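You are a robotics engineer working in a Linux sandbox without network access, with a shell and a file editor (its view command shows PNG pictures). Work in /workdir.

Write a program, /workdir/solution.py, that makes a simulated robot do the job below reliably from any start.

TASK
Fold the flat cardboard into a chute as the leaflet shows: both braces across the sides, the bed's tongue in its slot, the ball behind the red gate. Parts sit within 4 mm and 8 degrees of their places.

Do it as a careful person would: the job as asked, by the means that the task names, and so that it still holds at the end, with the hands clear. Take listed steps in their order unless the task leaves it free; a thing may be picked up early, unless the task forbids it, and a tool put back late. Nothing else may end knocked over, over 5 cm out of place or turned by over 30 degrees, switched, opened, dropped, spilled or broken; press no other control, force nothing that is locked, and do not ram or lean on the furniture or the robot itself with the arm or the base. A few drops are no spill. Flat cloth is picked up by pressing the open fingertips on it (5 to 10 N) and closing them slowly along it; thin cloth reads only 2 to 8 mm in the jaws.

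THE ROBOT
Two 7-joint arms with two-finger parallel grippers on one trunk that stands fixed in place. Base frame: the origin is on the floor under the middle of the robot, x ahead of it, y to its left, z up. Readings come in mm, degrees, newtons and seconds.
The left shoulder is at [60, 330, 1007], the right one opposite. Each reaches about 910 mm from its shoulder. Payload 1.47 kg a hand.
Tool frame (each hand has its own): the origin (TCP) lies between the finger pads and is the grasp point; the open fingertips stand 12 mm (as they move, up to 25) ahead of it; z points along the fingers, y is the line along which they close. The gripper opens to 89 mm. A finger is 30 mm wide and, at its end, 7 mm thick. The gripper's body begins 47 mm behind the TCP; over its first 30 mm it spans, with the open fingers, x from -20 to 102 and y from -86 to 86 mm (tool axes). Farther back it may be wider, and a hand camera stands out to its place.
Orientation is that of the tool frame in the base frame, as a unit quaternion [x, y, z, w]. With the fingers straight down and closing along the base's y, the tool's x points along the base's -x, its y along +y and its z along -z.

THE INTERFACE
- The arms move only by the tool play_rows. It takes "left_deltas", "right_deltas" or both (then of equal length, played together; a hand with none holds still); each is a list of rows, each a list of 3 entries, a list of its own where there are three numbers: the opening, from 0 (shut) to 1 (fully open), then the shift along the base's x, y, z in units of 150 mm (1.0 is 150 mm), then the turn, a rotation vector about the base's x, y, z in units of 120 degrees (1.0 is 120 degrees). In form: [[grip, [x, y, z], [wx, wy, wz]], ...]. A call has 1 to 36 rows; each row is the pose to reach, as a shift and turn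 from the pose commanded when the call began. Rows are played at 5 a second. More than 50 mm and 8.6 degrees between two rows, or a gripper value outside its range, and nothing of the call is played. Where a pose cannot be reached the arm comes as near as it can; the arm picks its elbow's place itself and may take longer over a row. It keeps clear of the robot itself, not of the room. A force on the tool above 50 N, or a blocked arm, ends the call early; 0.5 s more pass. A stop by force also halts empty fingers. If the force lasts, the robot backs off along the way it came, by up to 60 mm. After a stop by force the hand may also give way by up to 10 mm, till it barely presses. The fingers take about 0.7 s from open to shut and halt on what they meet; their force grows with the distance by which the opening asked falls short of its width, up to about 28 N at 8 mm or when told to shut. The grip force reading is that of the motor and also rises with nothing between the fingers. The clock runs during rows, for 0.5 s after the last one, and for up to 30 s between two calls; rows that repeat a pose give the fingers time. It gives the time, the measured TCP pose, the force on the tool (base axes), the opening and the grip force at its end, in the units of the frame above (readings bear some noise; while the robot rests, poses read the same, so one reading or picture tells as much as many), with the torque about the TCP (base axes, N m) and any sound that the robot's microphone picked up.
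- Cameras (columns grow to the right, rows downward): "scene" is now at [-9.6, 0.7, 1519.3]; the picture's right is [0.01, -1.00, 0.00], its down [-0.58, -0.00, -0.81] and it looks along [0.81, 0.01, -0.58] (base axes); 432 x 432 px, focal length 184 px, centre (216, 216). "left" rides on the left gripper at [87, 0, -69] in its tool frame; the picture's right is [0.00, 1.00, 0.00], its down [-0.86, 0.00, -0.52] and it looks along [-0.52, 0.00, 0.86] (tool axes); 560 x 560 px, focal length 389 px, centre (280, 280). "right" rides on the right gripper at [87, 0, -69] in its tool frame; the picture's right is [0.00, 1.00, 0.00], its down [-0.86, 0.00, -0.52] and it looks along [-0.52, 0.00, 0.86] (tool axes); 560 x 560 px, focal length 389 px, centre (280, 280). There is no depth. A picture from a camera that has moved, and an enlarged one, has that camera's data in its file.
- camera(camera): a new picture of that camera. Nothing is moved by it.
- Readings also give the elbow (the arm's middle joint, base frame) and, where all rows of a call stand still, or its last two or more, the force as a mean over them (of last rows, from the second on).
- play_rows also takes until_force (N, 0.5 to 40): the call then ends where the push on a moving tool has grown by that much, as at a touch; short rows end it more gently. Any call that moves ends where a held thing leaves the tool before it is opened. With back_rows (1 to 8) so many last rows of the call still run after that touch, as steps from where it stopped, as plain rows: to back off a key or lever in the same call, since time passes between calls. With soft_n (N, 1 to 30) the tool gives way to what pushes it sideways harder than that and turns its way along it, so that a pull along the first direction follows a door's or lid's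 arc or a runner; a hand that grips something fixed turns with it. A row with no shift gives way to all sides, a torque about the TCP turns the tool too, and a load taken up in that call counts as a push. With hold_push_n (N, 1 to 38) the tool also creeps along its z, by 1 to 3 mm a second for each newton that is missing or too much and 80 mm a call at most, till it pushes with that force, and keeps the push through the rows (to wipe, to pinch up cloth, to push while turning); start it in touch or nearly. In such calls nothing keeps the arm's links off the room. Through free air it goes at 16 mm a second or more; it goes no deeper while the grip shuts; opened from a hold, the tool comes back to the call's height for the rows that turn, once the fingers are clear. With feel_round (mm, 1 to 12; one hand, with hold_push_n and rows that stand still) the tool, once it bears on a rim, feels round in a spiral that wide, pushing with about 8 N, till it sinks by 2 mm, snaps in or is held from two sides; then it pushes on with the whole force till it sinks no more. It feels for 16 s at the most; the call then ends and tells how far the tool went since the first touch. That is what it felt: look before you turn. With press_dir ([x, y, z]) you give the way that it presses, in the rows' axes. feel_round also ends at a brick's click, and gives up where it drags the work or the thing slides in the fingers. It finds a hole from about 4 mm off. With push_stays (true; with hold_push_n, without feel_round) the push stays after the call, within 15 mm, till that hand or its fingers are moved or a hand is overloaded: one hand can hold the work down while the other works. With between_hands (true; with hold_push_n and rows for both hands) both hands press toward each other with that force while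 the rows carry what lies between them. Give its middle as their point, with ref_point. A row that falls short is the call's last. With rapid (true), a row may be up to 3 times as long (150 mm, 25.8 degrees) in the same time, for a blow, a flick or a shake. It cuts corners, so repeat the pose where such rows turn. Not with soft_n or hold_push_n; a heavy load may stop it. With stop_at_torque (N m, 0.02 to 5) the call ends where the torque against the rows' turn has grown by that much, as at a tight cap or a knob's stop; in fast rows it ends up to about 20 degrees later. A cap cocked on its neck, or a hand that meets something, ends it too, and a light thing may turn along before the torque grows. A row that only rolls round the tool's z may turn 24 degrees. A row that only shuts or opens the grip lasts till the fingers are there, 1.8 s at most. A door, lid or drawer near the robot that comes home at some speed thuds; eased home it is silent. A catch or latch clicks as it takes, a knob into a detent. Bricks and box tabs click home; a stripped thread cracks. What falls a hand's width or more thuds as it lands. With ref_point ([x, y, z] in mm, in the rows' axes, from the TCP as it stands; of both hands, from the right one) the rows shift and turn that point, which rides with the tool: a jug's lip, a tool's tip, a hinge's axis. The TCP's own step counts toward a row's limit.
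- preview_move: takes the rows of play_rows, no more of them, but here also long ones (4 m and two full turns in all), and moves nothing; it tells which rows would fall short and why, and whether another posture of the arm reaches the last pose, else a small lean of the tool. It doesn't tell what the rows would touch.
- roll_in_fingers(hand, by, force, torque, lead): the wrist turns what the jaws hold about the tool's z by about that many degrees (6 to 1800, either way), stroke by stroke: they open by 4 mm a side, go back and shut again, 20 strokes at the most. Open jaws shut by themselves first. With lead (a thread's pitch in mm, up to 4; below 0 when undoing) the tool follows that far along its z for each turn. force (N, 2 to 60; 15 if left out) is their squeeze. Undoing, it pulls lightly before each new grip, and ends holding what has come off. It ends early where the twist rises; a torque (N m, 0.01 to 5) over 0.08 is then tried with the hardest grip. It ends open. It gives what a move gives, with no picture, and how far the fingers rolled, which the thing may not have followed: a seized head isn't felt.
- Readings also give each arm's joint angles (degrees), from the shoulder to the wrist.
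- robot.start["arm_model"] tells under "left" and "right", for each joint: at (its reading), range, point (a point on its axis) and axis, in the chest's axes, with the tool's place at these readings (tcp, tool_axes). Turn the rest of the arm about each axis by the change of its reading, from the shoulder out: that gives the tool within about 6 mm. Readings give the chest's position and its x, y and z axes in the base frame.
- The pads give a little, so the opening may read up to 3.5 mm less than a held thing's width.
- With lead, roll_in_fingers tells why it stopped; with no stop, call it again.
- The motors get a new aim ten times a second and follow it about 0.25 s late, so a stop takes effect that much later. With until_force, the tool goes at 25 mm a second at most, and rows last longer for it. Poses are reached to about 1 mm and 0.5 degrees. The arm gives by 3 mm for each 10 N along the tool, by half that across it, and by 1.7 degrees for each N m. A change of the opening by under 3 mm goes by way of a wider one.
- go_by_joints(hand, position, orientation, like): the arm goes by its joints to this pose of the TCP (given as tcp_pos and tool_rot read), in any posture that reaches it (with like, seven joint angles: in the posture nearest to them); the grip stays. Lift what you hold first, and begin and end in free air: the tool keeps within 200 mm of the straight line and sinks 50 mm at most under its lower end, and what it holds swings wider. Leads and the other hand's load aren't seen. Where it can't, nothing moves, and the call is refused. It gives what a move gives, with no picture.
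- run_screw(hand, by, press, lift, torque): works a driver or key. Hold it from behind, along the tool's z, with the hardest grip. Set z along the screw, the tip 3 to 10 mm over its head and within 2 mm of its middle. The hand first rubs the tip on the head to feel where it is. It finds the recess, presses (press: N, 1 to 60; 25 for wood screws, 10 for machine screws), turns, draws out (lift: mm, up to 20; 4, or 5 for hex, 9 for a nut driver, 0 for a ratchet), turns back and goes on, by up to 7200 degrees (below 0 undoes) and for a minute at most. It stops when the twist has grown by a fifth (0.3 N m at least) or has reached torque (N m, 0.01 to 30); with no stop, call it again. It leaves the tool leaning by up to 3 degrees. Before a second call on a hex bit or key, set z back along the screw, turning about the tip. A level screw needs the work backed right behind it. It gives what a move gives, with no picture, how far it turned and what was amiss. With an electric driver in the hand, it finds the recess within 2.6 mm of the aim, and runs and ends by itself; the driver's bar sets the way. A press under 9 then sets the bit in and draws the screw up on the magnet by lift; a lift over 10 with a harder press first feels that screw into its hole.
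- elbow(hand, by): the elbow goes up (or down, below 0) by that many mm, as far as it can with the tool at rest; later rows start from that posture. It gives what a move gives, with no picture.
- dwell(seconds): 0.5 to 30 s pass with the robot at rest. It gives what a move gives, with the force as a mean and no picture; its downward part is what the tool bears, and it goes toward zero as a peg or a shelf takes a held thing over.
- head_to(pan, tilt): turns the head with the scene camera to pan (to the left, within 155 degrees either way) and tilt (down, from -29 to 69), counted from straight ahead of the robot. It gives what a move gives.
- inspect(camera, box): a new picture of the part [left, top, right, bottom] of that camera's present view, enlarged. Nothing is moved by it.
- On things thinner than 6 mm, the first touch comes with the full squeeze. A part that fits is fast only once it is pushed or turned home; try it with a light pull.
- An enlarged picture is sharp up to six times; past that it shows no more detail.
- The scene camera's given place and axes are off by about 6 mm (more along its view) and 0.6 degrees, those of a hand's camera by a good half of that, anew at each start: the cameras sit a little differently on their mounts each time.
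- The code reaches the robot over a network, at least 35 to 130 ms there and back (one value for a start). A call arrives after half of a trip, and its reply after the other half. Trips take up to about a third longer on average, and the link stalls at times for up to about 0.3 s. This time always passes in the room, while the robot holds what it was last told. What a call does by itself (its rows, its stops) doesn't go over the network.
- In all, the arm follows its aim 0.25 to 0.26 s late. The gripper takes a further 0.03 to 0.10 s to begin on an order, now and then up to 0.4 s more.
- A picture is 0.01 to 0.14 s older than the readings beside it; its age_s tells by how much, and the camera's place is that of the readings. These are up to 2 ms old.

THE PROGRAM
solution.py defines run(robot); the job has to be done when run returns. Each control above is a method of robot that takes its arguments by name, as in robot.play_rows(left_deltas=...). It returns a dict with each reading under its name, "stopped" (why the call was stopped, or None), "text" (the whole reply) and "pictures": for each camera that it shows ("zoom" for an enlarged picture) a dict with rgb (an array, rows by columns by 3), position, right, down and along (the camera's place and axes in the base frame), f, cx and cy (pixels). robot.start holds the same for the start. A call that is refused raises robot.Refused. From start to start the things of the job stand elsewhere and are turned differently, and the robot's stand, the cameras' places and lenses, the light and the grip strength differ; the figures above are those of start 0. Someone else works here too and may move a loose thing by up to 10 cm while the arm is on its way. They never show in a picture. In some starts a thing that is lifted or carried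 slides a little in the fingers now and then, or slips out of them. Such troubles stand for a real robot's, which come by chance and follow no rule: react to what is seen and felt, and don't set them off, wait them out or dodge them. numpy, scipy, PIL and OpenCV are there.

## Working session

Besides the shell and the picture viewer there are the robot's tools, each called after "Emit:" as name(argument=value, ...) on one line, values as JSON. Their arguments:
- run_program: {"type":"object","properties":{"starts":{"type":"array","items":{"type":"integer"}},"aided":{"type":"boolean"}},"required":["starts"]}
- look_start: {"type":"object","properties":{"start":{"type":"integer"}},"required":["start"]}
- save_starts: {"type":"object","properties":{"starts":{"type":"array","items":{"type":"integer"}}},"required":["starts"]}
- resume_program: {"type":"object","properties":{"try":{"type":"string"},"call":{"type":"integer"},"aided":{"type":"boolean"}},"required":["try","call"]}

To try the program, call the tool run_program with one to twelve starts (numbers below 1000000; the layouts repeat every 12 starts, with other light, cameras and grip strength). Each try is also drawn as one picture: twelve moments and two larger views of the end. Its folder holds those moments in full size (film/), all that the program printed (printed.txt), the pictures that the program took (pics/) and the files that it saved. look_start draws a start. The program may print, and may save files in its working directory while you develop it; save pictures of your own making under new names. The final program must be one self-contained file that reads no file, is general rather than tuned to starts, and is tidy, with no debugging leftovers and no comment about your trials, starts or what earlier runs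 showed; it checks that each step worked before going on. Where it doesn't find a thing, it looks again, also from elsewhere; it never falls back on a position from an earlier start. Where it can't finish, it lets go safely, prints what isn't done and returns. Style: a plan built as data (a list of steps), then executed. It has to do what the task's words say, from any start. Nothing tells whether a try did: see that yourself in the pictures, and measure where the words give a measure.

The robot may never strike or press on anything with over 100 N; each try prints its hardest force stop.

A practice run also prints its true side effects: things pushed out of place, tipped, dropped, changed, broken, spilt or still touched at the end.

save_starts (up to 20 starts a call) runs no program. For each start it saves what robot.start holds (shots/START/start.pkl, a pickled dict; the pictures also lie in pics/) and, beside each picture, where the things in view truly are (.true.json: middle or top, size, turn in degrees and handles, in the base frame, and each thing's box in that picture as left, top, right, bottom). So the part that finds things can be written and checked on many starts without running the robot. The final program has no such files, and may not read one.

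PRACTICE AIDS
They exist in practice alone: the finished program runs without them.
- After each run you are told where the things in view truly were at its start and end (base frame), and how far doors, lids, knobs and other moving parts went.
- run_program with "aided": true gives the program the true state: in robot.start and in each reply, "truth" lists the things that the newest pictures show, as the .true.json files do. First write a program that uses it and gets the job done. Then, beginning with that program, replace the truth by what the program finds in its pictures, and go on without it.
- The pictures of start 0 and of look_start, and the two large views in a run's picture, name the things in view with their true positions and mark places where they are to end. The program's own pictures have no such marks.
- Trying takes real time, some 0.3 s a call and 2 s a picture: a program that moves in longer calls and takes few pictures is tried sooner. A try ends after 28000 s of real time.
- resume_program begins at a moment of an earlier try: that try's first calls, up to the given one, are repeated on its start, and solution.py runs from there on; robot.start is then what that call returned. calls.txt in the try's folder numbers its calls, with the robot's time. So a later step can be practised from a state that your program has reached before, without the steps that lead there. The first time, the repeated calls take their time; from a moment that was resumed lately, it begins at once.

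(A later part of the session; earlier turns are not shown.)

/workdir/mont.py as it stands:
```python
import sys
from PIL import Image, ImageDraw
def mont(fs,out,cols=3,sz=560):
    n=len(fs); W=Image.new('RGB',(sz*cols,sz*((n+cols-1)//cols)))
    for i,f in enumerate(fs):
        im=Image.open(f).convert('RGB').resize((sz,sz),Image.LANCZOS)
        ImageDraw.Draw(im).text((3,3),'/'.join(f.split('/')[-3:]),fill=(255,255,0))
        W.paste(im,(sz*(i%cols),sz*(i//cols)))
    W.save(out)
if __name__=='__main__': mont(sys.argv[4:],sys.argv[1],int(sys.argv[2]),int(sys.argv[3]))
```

```bash
cd /workdir && sed -n 1,600p solution.py
```

```text
"""Folds the flat cardboard into a ball chute and sets the ball behind its gate.

The left hand's camera finds everything by fitting outlines of the card, the parts board and the
loose parts to its pictures. The left hand does the folding and fitting, the right hand steadies
the card. PLAN, at the end of the file, lists the steps, each with the check that it has worked.

Units are mm, degrees and newtons. The chute's own frame has its origin under the middle of its
floor, u along it toward the tongue's slot, v across it away from the robot, and z up.
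"""
import itertools
import math
from collections import namedtuple

import cv2
import numpy as np
from scipy.optimize import least_squares
from scipy.spatial import cKDTree
from scipy.spatial.transform import Rotation

# ---------------------------------------------------------------------------------- geometry

UP = np.array([0.0, 0.0, 1.0])


def vec(*values):
    return np.array(values, float)


def unit(vector):
    return vector / np.linalg.norm(vector)


def cos(degrees):
    return math.cos(math.radians(degrees))


def sin(degrees):
    return math.sin(math.radians(degrees))


def turn(axis, degrees):
    """The rotation about a unit axis."""
    return turn_by(np.asarray(axis, float) * degrees)


def ry(degrees):
    return turn((0, 1, 0), degrees)


def rz(degrees):
    return turn((0, 0, 1), degrees)


def turn_by(degrees):
    """The rotation of a rotation vector."""
    return cv2.Rodrigues(np.radians(degrees))[0]


def rotation_vector(matrix):
    return Rotation.from_matrix(matrix).as_rotvec(degrees=True)


def heading(direction):
    return math.degrees(math.atan2(direction[1], direction[0]))


def wrapped(degrees):
    return (degrees + 180) % 360 - 180


def spanned(first, second):
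    """Axes whose first two columns are the given unit vectors."""
    return np.column_stack([first, second, np.cross(first, second)])


class Frame(namedtuple("Frame", "origin axes")):
    def at(self, *local):
        return self.origin + self.axes @ local

    def local(self, points):
        return (points - self.origin) @ self.axes

    def placed(self, points):
        return self.origin + points @ self.axes.T[:points.shape[-1]]

    def carried(self, start, end):
        """Where this frame gets to when it rides along from one frame to another."""
        return Frame(end.at(*start.local(self.origin)), end.axes @ start.axes.T @ self.axes)


class Shape:
    """A flat outline with a thickness, and points spread along its rim and over its skin."""

    def __init__(self, corners, thickness=3.0, spacing=4.0):
        self.corners = np.array(corners, float)
        self.thickness = thickness
        edges = np.roll(self.corners, -1, 0) - self.corners
        winding = np.sign(np.sum(self.corners[:, 0] * edges[:, 1] - self.corners[:, 1] * edges[:, 0]))
        points, outward = [], []
        for start, edge in zip(self.corners, edges):
            length = np.linalg.norm(edge)
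            count = round(length / spacing)
            points += [start + edge * (k + 0.5) / count for k in range(count)]
            outward += [winding * vec(edge[1], -edge[0]) / length for _ in range(count)]
        self.points, self.outward = np.array(points), np.array(outward)
        self.faces = np.array([[(*c, side * thickness / 2) for c in self.corners] for side in (-1, 1)])
        grid = itertools.product(*map(np.arange, self.corners.min(0), self.corners.max(0), (6, 6)))
        inner = [point for point in grid if cv2.pointPolygonTest(np.float32(corners), point, False) > 0]
        self.skin = np.array([(*point, z * thickness) for point in points + inner for z in (-0.5, 0, 0.5)])


def mirrored(half):
    return half + [(-a, b) for a, b in reversed(half)]


# ------------------------------------------------------------------------ the kit's measures

TABLE = 740.0
HALF_FLOOR, HALF_LENGTH = 28.0, 130.0
WALL_LENGTH, BED_LENGTH, STRIP_WIDTH = 85.0, 263.0, 50.8
BED_SLOPE = 199.0    # the sum of the strip's two folds when the bed lies in the chute
BOARD_TOP = TABLE + 10
BALL_RADIUS = 21.5
BALL_SEAT_U, BALL_SEAT_Z = -77.0, 93.0    # its middle when it rests against the gate
NEAR, FAR = -1, 1

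GREEN, BLUE, BROWN, RED, ORANGE = range(1, 6)


def side_height(u):
    return 121 - 0.343 * (u + HALF_LENGTH)


def side_outline():
    corners = [(-HALF_LENGTH, 0), (-HALF_LENGTH, side_height(-HALF_LENGTH))]
    for u, bottom in ((-100, 36.5), (-55, 70), (10, 16.3)):
        throat = side_height(u) - 6
        corners += [(u - 5, side_height(u - 5)), (u - 2, throat), (u - 2, bottom),
                    (u + 2, bottom), (u + 2, throat), (u + 5, side_height(u + 5))]
    return corners + [(122, side_height(122)), (HALF_LENGTH, 24), (HALF_LENGTH, 0)]


SIDE = Shape(side_outline())
FLOOR = Shape(mirrored([(0, -130), (28, -130), (28, 130), (0, 130), (0, 122), (16.5, 122), (16.5, 98), (0, 98)]))
WALL = Shape(mirrored([(STRIP_WIDTH / 2, 0), (STRIP_WIDTH / 2, WALL_LENGTH)]), spacing=6)
BED = Shape(mirrored([(STRIP_WIDTH / 2, 0), (STRIP_WIDTH / 2, 248), (15, 248), (12, BED_LENGTH)]), spacing=6)
BOARD = Shape(mirrored([(124.2, -74.3), (124.2, 74.3)]), thickness=6, spacing=8)    # within its bevelled rim
HOLDER = Shape(mirrored([(15.5, 0), (15.5, 14)]), thickness=20)
BALL = Shape([(BALL_RADIUS * cos(a), BALL_RADIUS * sin(a)) for a in range(0, 360, 12)], thickness=0)


class Plate(namedtuple("Plate", "name shape colour height notch holder slit seat grip lean pinch")):
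    """A brace or the gate. Its frame lies at the middle of its lower edge: x along that, y up its face.

    notch: the depth of its notches; holder: its place on the board; slit, seat: the u and z of its
    lower edge in the chute; grip: the x and y to which the left hand's fingers reach on it; lean: that
    hand's least lean; pinch: the x at which the right hand takes it by its edges to hand it over.
    """

    @property
    def drop(self):
        """How far its lower edge sinks from the sides' rim to its seat."""
        return side_height(self.slit) + 1.5 - self.seat

    def middle(self, frame):
        return frame.at(0, self.height / 2, 0)

    def about(self, middle, axes):
        """Its frame when its middle is at this point."""
        return Frame(middle - axes[:, 1] * self.height / 2, axes)


TALL_BRACE = Plate("tall brace", Shape(mirrored(
    [(22.5, 0), (26, 6), (26, 35), (30, 35), (30, 24), (49, 0), (56, 0), (56, 62), (51, 67)])),
    BROWN, height=67, notch=35, holder=(60, -35), slit=-100, seat=3, grip=(-35, 12), lean=20, pinch=6)
LOW_BRACE = Plate("low brace", Shape(mirrored(
    [(22.5, 0), (26, 6), (26, 15.3), (30, 15.3), (30, 10.5), (39, 0), (46, 0), (46, 25), (41, 30)])),
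    BROWN, height=30, notch=15, holder=(65, 35), slit=10, seat=3, grip=(19, 12), lean=0, pinch=-31)
GATE = Plate("red gate", Shape(mirrored(
    [(24, 0), (26, 3), (26, 7), (30, 7), (30, 3), (32, 0), (46, 0), (46, 40), (41, 45), (16, 45), (12, 65)])),
    RED, height=65, notch=7, holder=(-65, 35), slit=-55, seat=64.5, grip=(18, 26), lean=0, pinch=-34)
PLATES = (TALL_BRACE, LOW_BRACE, GATE)


class Card(namedtuple("Card", "x y yaw near far wall bed")):
    """The cardboard's place and the angles of its four folds."""

    @property
    def frame(self):
        return Frame(vec(self.x, self.y, TABLE), rz(self.yaw))

    @property
    def strip_end(self):
        """How far the strip's end lies behind the floor, and how high."""
        slope = self.wall + self.bed
        return WALL_LENGTH * vec(cos(self.wall), sin(self.wall)) + BED_LENGTH * vec(cos(slope), sin(slope))

    def side(self, which):
        return self.near if which == NEAR else self.far

    def seat(self, plate):
        frame = self.frame
        return Frame(frame.at(plate.slit, 0, plate.seat), spanned(frame.axes[:, 1], UP))

    def solids(self):
        frame = self.frame
        u, v = frame.axes.T[:2]
        solids = [(FLOOR, Frame(frame.at(0, 0, 1.5), spanned(v, u)))]
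        for s in (NEAR, FAR):
            rise = s * v * cos(self.side(s)) + UP * sin(self.side(s))
            solids.append((SIDE, Frame(frame.at(0, s * HALF_FLOOR, 1.5), spanned(u, rise))))
        hinge = frame.at(-HALF_LENGTH, 0, 1.5)
        for shape, angle in ((WALL, self.wall), (BED, min(self.wall + self.bed, BED_SLOPE))):
            rise = -u * cos(angle) + UP * sin(angle)
            solids.append((shape, Frame(hinge, spanned(v, rise))))
            hinge = hinge + WALL_LENGTH * rise
        return solids


class Board(namedtuple("Board", "x y yaw")):
    """The place of the board that the loose parts stand on."""

    @property
    def frame(self):
        return Frame(vec(self.x, self.y, BOARD_TOP), rz(self.yaw))

    @property
    def left_edge(self):
        return self.frame.placed(BOARD.corners)[:, 1].max()

    def stand(self, plate, rise=2):
        frame = self.frame
        return Frame(frame.at(*plate.holder, rise), spanned(frame.axes[:, 0], UP))

    def solids(self):
        return [(BOARD, Frame(self.frame.at(0, 0, -BOARD.thickness / 2), self.frame.axes))]

    def holders(self):
        return [(HOLDER, self.stand(plate, 0)) for plate in PLATES]


# ------------------------------------------------------------------------------------ vision

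# What a thing's outline is told by: its own colours, those behind it, and the mix of red, green
# and blue that falls off at its rim.
Looks = namedtuple("Looks", "inside outside mix")
LOOKS = {BROWN: Looks((BROWN, RED, ORANGE), (GREEN, BLUE), (1, -1, 0)),
         ORANGE: Looks((ORANGE,), (GREEN, BLUE, BROWN, RED), (1, 0, -1)),
         BLUE: Looks((BLUE,), (GREEN,), (0, -1, 1))}


class Fit(namedtuple("Fit", "values support count")):
    """support: the least share of a view's silhouette that lies on edges; count: the points that do."""

    @property
    def good(self):
        return self.support > 0.55 and self.count >= 20


def colour_classes(rgb):
    """Names each pixel's colour, taking the table's green as the reference for the light."""
    smooth = cv2.GaussianBlur(rgb, (0, 0), 0.8) + 6
    light = smooth[..., 1]
    red, blue = np.log(smooth[..., 0] / light), np.log(smooth[..., 2] / light)
    table = (red + blue < -0.06) & (red < 0.06) & (blue < 0.06) & (blue > -0.35) & (light > 70)
    classes = np.zeros(light.shape, np.uint8)
    if table.sum() < 1000:
        return classes
    red, blue, light = red - np.median(red[table]), blue - np.median(blue[table]), light / np.median(light[table])
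    classes[(abs(red) < 0.13) & (abs(blue) < 0.13) & (red + blue < 0.17) & (light > 0.3)] = GREEN
    classes[(red > -0.04) & (blue - red > 0.06) & (blue > 0.15) & (blue < 0.4) & (light > 0.25)] = BLUE
    classes[(red > 0.17) & (red - blue > 0.27) & (blue < -0.02) & (blue > -0.45)] = BROWN
    classes[(red > 0.68) & (blue > -0.3)] = RED
    classes[(red > 0.62) & (red < 1.15) & (blue <= -0.3)] = ORANGE
    return classes


class View:
    """A picture with its camera's place, corrected by how the camera sits on its mount."""

    def __init__(self, picture, mount):
        self.rgb = np.asarray(picture["rgb"], np.float32)
        self.classes = colour_classes(self.rgb)
        self.size = len(self.rgb)
        self.centre = vec(picture["cx"], picture["cy"]) - 0.5
        self.given = picture["f"], Frame(vec(*picture["position"]),
                                         np.column_stack([picture[k] for k in ("right", "down", "along")]))
        self.remount(mount)

    def remount(self, mount):
        """mount: the camera's shift (mm) and turn (degrees) in its own axes, and its lens's error (%)."""
        focal, frame = self.given
        self.focal = focal * (1 + mount[6] / 100)
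        self.origin = frame.at(*mount[:3])
        self.axes = frame.axes @ turn_by(mount[3:6])

    def project(self, points):
        seen = (points - self.origin) @ self.axes
        return self.centre + self.focal * seen[..., :2] / np.maximum(seen[..., 2:], 20)

    def ray(self, pixel):
        direction = self.axes @ vec(*(pixel - self.centre) / self.focal, 1)
        return direction / np.linalg.norm(direction)

    def point_at_height(self, pixel, z):
        direction = self.ray(pixel)
        return self.origin + direction * (z - self.origin[2]) / min(direction[2], -0.05)

    def read(self, image, pixels, interpolation=cv2.INTER_NEAREST):
        pixels = np.atleast_2d(pixels[..., 0]).astype(np.float32), np.atleast_2d(pixels[..., 1]).astype(np.float32)
        return cv2.remap(image, *pixels, interpolation)

    def colour_at(self, points):
        return self.read(self.classes, self.project(np.atleast_2d(points)))[0]

    def silhouette(self, solids, shrink=1):
        mask = np.zeros((self.size // shrink,) * 2, np.uint8)
        for shape, frame in solids:
            faces = np.round(self.project(frame.placed(shape.faces)) * 16 / shrink).astype(np.int32)
            for face in faces:
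                cv2.fillPoly(mask, [face], 1, shift=4)
            if shape.thickness > 5 or shrink == 1:
                following = np.roll(faces, -1, 1)
                for rim in np.stack([faces[0], following[0], following[1], faces[1]], 1):
                    cv2.fillConvexPoly(mask, rim, 1, shift=4)
        return mask

    def evidence(self, looks, known=()):
        """+1 where a thing of these looks may be, -1 where it is not, 0 where that is hidden or explained."""
        votes = np.isin(self.classes, looks.inside).astype(np.float32) - np.isin(self.classes, looks.outside)
        votes[(cv2.dilate(self.silhouette(known), np.ones((5, 5), np.uint8)) > 0) & (votes > 0)] = 0
        return votes

    def spill(self, solids, looks, known):
        """The share of a band round the solids that has their looks and isn't explained."""
        inner, outer = (cv2.dilate(self.silhouette(solids), np.ones((size, size), np.uint8)) for size in (7, 21))
        return np.sum(self.evidence(looks, known)[outer > inner] > 0) / max(np.sum(outer > inner), 1)

    def blobs(self, mask, height, least_area):
        """The middles and areas (mm2) of a mask's patches, as if they lay at that height; largest first."""
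        mask = cv2.morphologyEx(mask.astype(np.uint8), cv2.MORPH_OPEN, np.ones((3, 3), np.uint8))
        _, _, stats, middles = cv2.connectedComponentsWithStats(mask)
        found = []
        for pixels, middle in zip(stats[1:, cv2.CC_STAT_AREA], middles[1:]):
            point = self.point_at_height(middle, height)
            area = pixels * ((point - self.origin) @ self.axes[:, 2] / self.focal) ** 2
            if area > least_area:
                found.append((point, area))
        return sorted(found, key=lambda blob: -blob[1])


def search(model, start, spread, views, votes, rounds=12, tries=50):
    """The values near start whose silhouette gathers the most votes in the views, and that sum."""
    random = np.random.default_rng(0)
    votes = [cv2.resize(v, None, fx=0.5, fy=0.5, interpolation=cv2.INTER_AREA) for v in votes]
    start, spread = vec(*start), vec(*spread)

    def score(step):
        solids = model(start + step * spread)
        return sum(float(v[view.silhouette(solids, 2) > 0].sum()) for view, v in zip(views, votes)) - 2 * step @ step

    mean, width = np.zeros(len(start)), np.ones(len(start))
    best = [(score(mean), mean)]
    for _ in range(rounds):
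        steps = mean + width * random.standard_normal((tries, len(start)))
        best = sorted(best[:3] + [(score(step), step) for step in steps], key=lambda s: -s[0])[:8]
        elite = np.array([step for _, step in best])
        mean, width = elite.mean(0), 0.35 * width + 0.65 * elite.std(0)
    return start + best[0][1] * spread, best[0][0]


def rim_points(solids, index, local):
    origins, axes = (np.array(column) for column in zip(*(frame for _, frame in solids)))
    return origins[index] + np.einsum("nij,nj->ni", axes[index], local)


def find_rims(view, solids, known, looks, reach):
    """Looks across the solids' silhouette for the picture's edges, up to reach pixels to each side.

    Gives, for each edge found, its solid and point on it, the edge's normal and place along that,
    and also how many points of the silhouette could be judged at all.
    """
    index, local, outward = [], [], []
    for k, (shape, frame) in enumerate(solids):
        eye = frame.local(view.origin)
        rim_shows = np.sum((eye[:2] - shape.points) * shape.outward, 1) > 0
        face = np.where(rim_shows, -1, 1) * np.sign(eye[2]) * shape.thickness / 2
        index += [k] * len(face)
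        local.append(np.column_stack([shape.points, face]))
        outward.append(np.column_stack([shape.outward, 0 * face]))
    index, local, outward = np.array(index), np.vstack(local), np.vstack(outward)
    pixels = view.project(rim_points(solids, index, local))
    along = view.project(rim_points(solids, index, local + np.cross(outward, UP))) - pixels
    normals = along[:, ::-1] * (1, -1) / np.maximum(np.linalg.norm(along, axis=1, keepdims=True), 1e-9)
    own = view.silhouette(solids)
    covered = own | cv2.dilate(view.silhouette(known), np.ones((3, 3), np.uint8))
    normals *= np.where(view.read(own, pixels + 2.5 * normals)[0] > 0, -1, 1)[:, None]
    free = (view.read(covered, pixels + 2.5 * normals)[0] == 0) & (view.read(own, pixels - 1.5 * normals)[0] > 0)

    offsets = np.arange(-reach - 3, reach + 3.1, 0.5)
    scan = pixels[:, None] + offsets[:, None] * normals[:, None]
    signal = view.read(cv2.GaussianBlur(view.rgb @ np.float32(looks.mix), (0, 0), 0.7), scan, cv2.INTER_LINEAR)
    classes = view.read(view.classes, scan)
    inside, outside = np.isin(classes, looks.inside), np.isin(classes, looks.outside)
    fall = signal[:, 4:-8] - signal[:, 8:-4]
    offsets = offsets[6:-6]
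    likely = (inside[:, :-12] | inside[:, 3:-9]) & (outside[:, 12:] | outside[:, 10:-2])
    strength = np.where(likely, fall, 0) * np.exp(-0.5 * (offsets / reach) ** 2)
    peak = strength.argmax(1)
    near_peak = abs(offsets - offsets[peak, None]) < 2
    weights = np.maximum(fall - 0.5 * fall[np.arange(len(peak)), peak, None], 0) * near_peak
    found = free & (strength.max(1) > 2)
    place = np.sum(pixels * normals, 1) + weights @ offsets / np.maximum(weights.sum(1), 1e-9)
    room = (view.read(own, scan[:, 2])[0] > 0) & (view.read(covered, scan[:, -1])[0] == 0)
    judged = free & room & (inside | outside)[:, [0, -1]].all(1)
    return index[found], local[found], normals[found], place[found], np.sum(judged | found)


def refine(model, start, spread, views, looks, known=(), reaches=(8, 4, 3, 3)):
    """Fits the model's silhouette to the edges in the views; spread is how sure start is."""
    start, spread = vec(*start), vec(*spread)

    def misses(step):
        solids = model(start + step * spread)
        return [np.sum(view.project(rim_points(solids, index, local)) * normals, 1) - place
                for view, (index, local, normals, place, _) in zip(views, rims)]

    step = np.zeros(len(start))
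    for reach in reaches:
        solids = model(start + step * spread)
        rims = [find_rims(view, solids, known, looks, reach) for view in views]
        step = least_squares(lambda s: np.concatenate(misses(s) + [s]), step,
                             loss="cauchy", f_scale=reach / 4, max_nfev=15).x
    tolerance = 1 + len(views) / 2    # pixels; views from several places agree less closely
    counts = [int(np.sum(abs(miss) < tolerance)) for miss in misses(step)]
    shares = [count / rim[-1] for count, rim in zip(counts, rims) if rim[-1] >= 12]
    return Fit(start + step * spread, min(shares, default=0), sum(counts))


def fit(model, starts, spread, views, looks, known=()):
    """The best fit that is found from any of the starts."""
    votes = [view.evidence(looks, known) for view in views]
    rough = sorted((search(model, start, spread, views, votes) for start in starts), key=lambda found: -found[1])
    fits = [refine(model, values, spread, views, looks, known) for values, _ in rough[:4]]
    return max(fits, key=lambda found: found.count * found.support)


def fit_plate(plate, guesses, spread, views, known, searching=True, least_count=20):
    """The plate's frame near one of the guesses, or None. spread: of its shift and of its turn."""
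    def frame(values):
        return plate.about(values[:3], turn_by(values[3:6]) @ guesses[round(values[6])].axes)

    def model(values):
        return [(plate.shape, frame(values))]

    starts = [(*plate.middle(guess), 0, 0, 0, k) for k, guess in enumerate(guesses)]
    if searching:
        found = fit(model, starts, (*spread, 0), views, LOOKS[BROWN], known)
    else:
        found = refine(model, starts[0], (*spread, 0), views, LOOKS[BROWN], known)
    above_table = frame(found.values).placed(plate.shape.corners)[:, 2].min() > TABLE - 6
    return frame(found.values) if found.support > 0.65 and found.count >= least_count and above_table else None


def fit_ball(view, height):
    """The middle of a ball in the view that lies at about that height, or None."""
    def disc(middle):
        toward = (view.origin - middle) / np.linalg.norm(view.origin - middle)
        across = np.cross(toward, view.axes[:, 1])
        across /= np.linalg.norm(across)
        return [(BALL, Frame(middle, spanned(across, np.cross(toward, across))))]

    for point, area in view.blobs(view.classes == ORANGE, height, 450):
        if area < 2600:
            found = fit(disc, [point], (8, 8, 8), [view], LOOKS[ORANGE])
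            if found.support > 0.7 and found.count >= 14 and abs(found.values[2] - height) < 35:
                return found.values
    return None


# -------------------------------------------------------------------------------------- arms

OPEN = 88.7
HALF_FINGER = 15.0
LEAST_ELBOW_BEND = 25
PINCH_MARGIN = 12
CLEAR_HEIGHT = TABLE + 220
# The gripper's body, motor and camera: least and most x, half width, and where each begins behind the TCP.
GRIPPER_BLOCKS = ((-22, 38, 52, 44), (-57, -22, 30, 78), (38, 106, 22, 60))
CAMERA_PLACE, CAMERA_AHEAD, CAMERA_DOWN = vec(87, 0, -69), vec(-0.516, 0, 0.857), vec(-0.857, 0, -0.516)


class Setback(Exception):
    """A move or a look did not go as planned."""


class Shortfall(Setback):
    """The arm could not follow its rows."""


def finger_reach(opening):
    """How far the fingertips stand ahead of the TCP."""
    return float(np.interp(opening, [0, 20, 45, 66, 78, OPEN], [24.4, 24.8, 23.0, 19.8, 16.8, 12.5]))


def hand_axes(facing, lean=0):
    """Fingers down with the camera's side toward the heading facing, then leaning that way."""
    return rz(facing) @ ry(-lean) @ np.diag([1.0, -1.0, -1.0])


def clearance(points, tips, axes, width, opening):
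    """How far the gripper keeps from the points while it closes from opening to width; below 0 it hits them."""
    x, y, back = Frame(tips, axes).local(points).T * [[1], [1], [-1]]
    y, behind = abs(y), back - finger_reach(opening)
    thickness = np.interp(back, (0, 12, 42, 60), (6.5, 13, 13, 53 - 0.13 * opening))
    gaps = [np.max([abs(x) - HALF_FINGER, width / 2 - y, y - opening / 2 - thickness, 4.5 - back], 0)]
    gaps += [np.max([least - x, x - most, y - half, start - behind], 0) for least, most, half, start in GRIPPER_BLOCKS]
    return np.min(gaps)


class Link:
    """The robot, with its latest readings."""

    def __init__(self, robot):
        self.robot = robot
        self.readings = dict(robot.start)

    def call(self, control, **arguments):
        try:
            reply = getattr(self.robot, control)(**arguments)
        except self.robot.Refused as refusal:
            raise Setback(f"{control} was refused: {refusal}") from None
        self.readings.update(reply)
        return reply

    def wait(self, seconds):
        self.call("dwell", seconds=seconds)


class Arm:
    """One arm, and the pose and opening that it was last told to take."""

    def __init__(self, link, name):
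        self.link, self.name = link, name
        self.model = link.readings["arm_model"][name]
        self.chest = vec(*link.readings["chest position"])
        self.shoulder = self.chest + self.model["point"][0]
        self.opening = min(self.width, OPEN)
        self.heard_click = self.pressing = False
        self.adopt_readings()

    @property
    def width(self):
        return self.link.readings[self.name + "_width"]

    @property
    def measured(self):
        return vec(*self.link.readings[self.name + "_tcp_pos"])

    @property
    def pose(self):
        return Frame(self.position, self.axes)

    @property
    def squeezes(self):
        return self.width > self.opening + 1.5

    def adopt_readings(self):
        self.position = self.measured
        self.axes = Rotation.from_quat(self.link.readings[self.name + "_tool_rot"]).as_matrix()

    def settle(self):
        self.link.wait(1)
        self.adopt_readings()

    def bearing(self, point):
        return heading(point - self.shoulder)

    def forward(self, joints):
        origin, axes = self.chest, np.eye(3)
        for angle, at, point, axis in zip(joints, self.model["at"], self.model["point"], self.model["axis"]):
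            step = turn(axis, angle - at)
            origin, axes = origin + axes @ (point - step @ point), axes @ step
        return origin + axes @ self.model["tcp"], axes @ np.transpose(self.model["tool_axes"])

    def posture(self, position, axes, swivel=0):
        """Joint angles for the pose, or None if it is out of reach; swivel swings the raised elbow to the left."""
        def misses(joints):
            at, turned = self.forward(joints)
            twists = 0.04 * (joints[2] - swivel), 0.015 * joints[4]
            return np.concatenate([at - position, 300 * (turned - axes).ravel(), twists])

        low, high = np.transpose(self.model["range"]) + [[3], [-3]]
        low[3] = LEAST_ELBOW_BEND
        base = self.bearing(position) * np.sign(self.model["axis"][0][2])
        tries = []
        for wrist in (60, -30):
            seed = min((vec(base, 10, 0, 110, 0, wrist, roll) for roll in (-120, -40, 40, 120)),
                       key=lambda joints: np.linalg.norm(misses(joints)[3:]))
            tries.append(least_squares(misses, seed, bounds=(low, high), max_nfev=40))
```

```bash
cd /workdir && ls runs/081_start72/film; for s in $(seq 72 83); do echo "== $s: $(md5sum < runs/081_start$s/solution.py | cut -c1-8) pics: $(ls runs/081_start$s/pics/*.png | wc -l)"; cat runs/081_start$s/printed.txt; done; ls runs/081_start72/pics | tail -6
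```

```text
00_0s.png
01_24s.png
02_56s.png
03_84s.png
04_106s.png
05_143s.png
06_205s.png
07_269s.png
08_339s.png
09_422s.png
10_554s.png
11_659s.png
== 72: 1453c51f pics: 68
fit the low brace: stopped in row 10 (left hand): the held thing left the tool; the commanded pose is now the measured one
The chute is built and the ball is behind its gate.
== 73: 1453c51f pics: 61
The chute is built and the ball is behind its gate.
== 74: 1453c51f pics: 71
slide the cardboard within reach: the check failed
fit the low brace: stopped in row 13 (left hand): the held thing left the tool; the commanded pose is now the measured one
The chute is built and the ball is behind its gate.
== 75: 1453c51f pics: 64
slide the cardboard within reach: the check failed
The chute is built and the ball is behind its gate.
== 76: 1453c51f pics: 72
fit the low brace: the left hand is empty
The chute is built and the ball is behind its gate.
== 77: 1453c51f pics: 61
The chute is built and the ball is behind its gate.
== 78: 1453c51f pics: 92
fit the tall brace: stopped in row 12 (left hand): the held thing left the tool; the commanded pose is now the measured one
fit the red gate: stopped in row 11 (left hand): the held thing left the tool; the commanded pose is now the measured one
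fit the red gate: the right hand's pinch missed
The chute is built and the ball is behind its gate.
== 79: 1453c51f pics: 61
The chute is built and the ball is behind its gate.
== 80: 1453c51f pics: 90
slide the cardboard within reach: the check failed
fit the tall brace: stopped in row 18 (left hand): the held thing left the tool; the commanded pose is now the measured one
fit the tall brace: stopped in row 11 (left hand): the held thing left the tool; the commanded pose is now the measured one
fit the tall brace: stopped in row 8 (left hand): the held thing left the tool; the commanded pose is now the measured one
fit the low brace: stopped in row 3 (left hand): the held thing left the tool; the commanded pose is now the measured one
The chute is built and the ball is behind its gate.
== 81: 1453c51f pics: 66
slide the cardboard within reach: the check failed
fit the red gate: the left hand fell short
The chute is built and the ball is behind its gate.
== 82: 1453c51f pics: 61
The chute is built and the ball is behind its gate.
== 83: 1453c51f pics: 61
The chute is built and the ball is behind its gate.
411_left.json
411_left.png
414_left.json
414_left.png
417_left.json
417_left.png
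```

View /workdir/runs/081_start80/film.png

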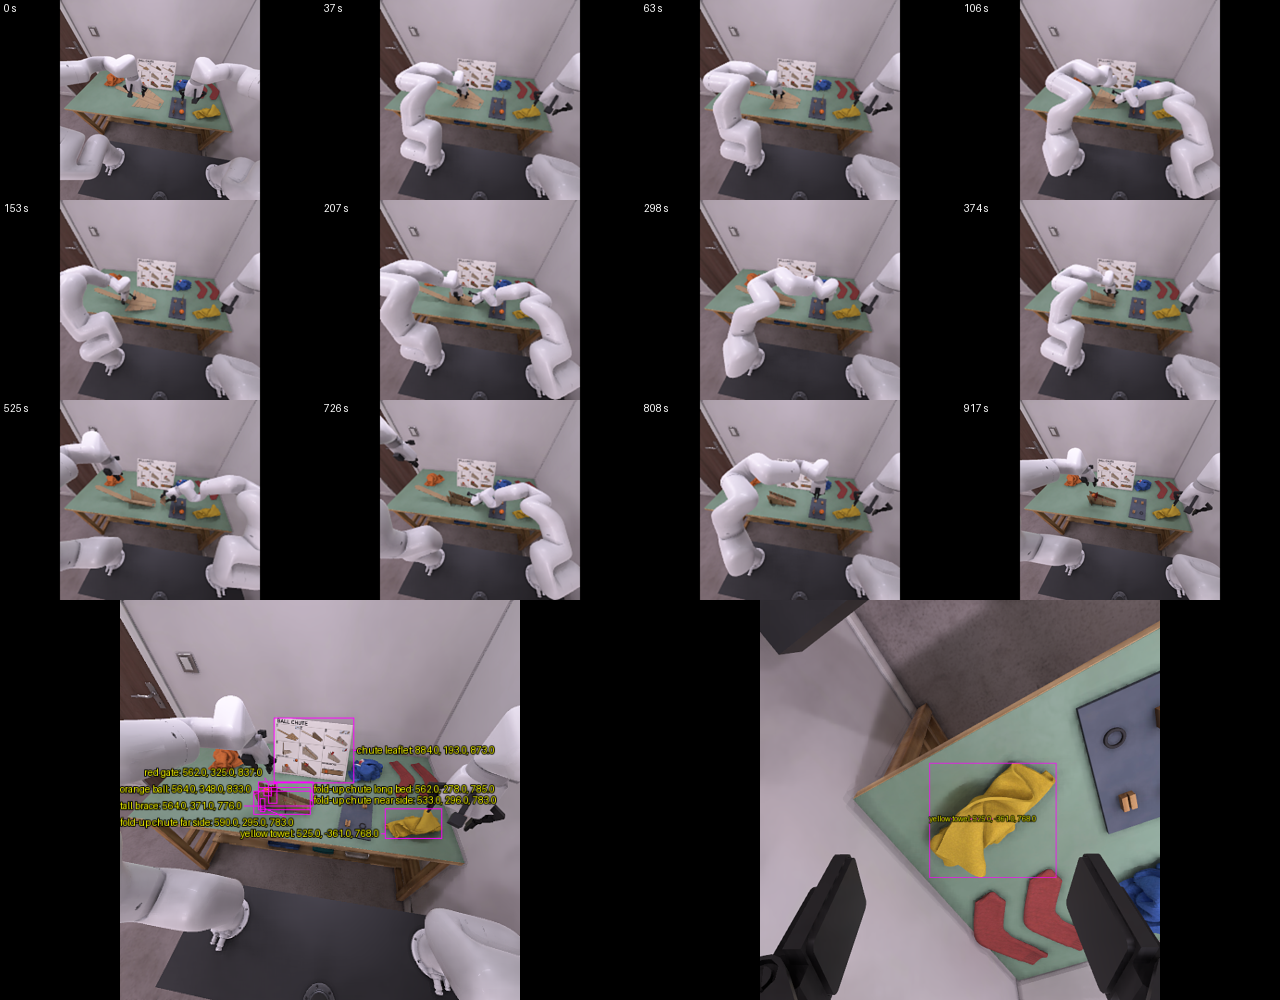

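```bash
cd /workdir && fs=""; for s in $(seq 72 83); do fs="$fs $(ls runs/081_start$s/pics/*_left.png | sort -V | tail -1)"; done; python3 mont.py end_081_a.png 4 450 $fs; fs=""; for s in $(seq 72 83); do fs="$fs $(ls runs/081_start$s/pics/*_left.png | sort -V | tail -2 | head -1)"; done; python3 mont.py end_081_b.png 4 450 $fs; echo ok
```

```text
ok
```

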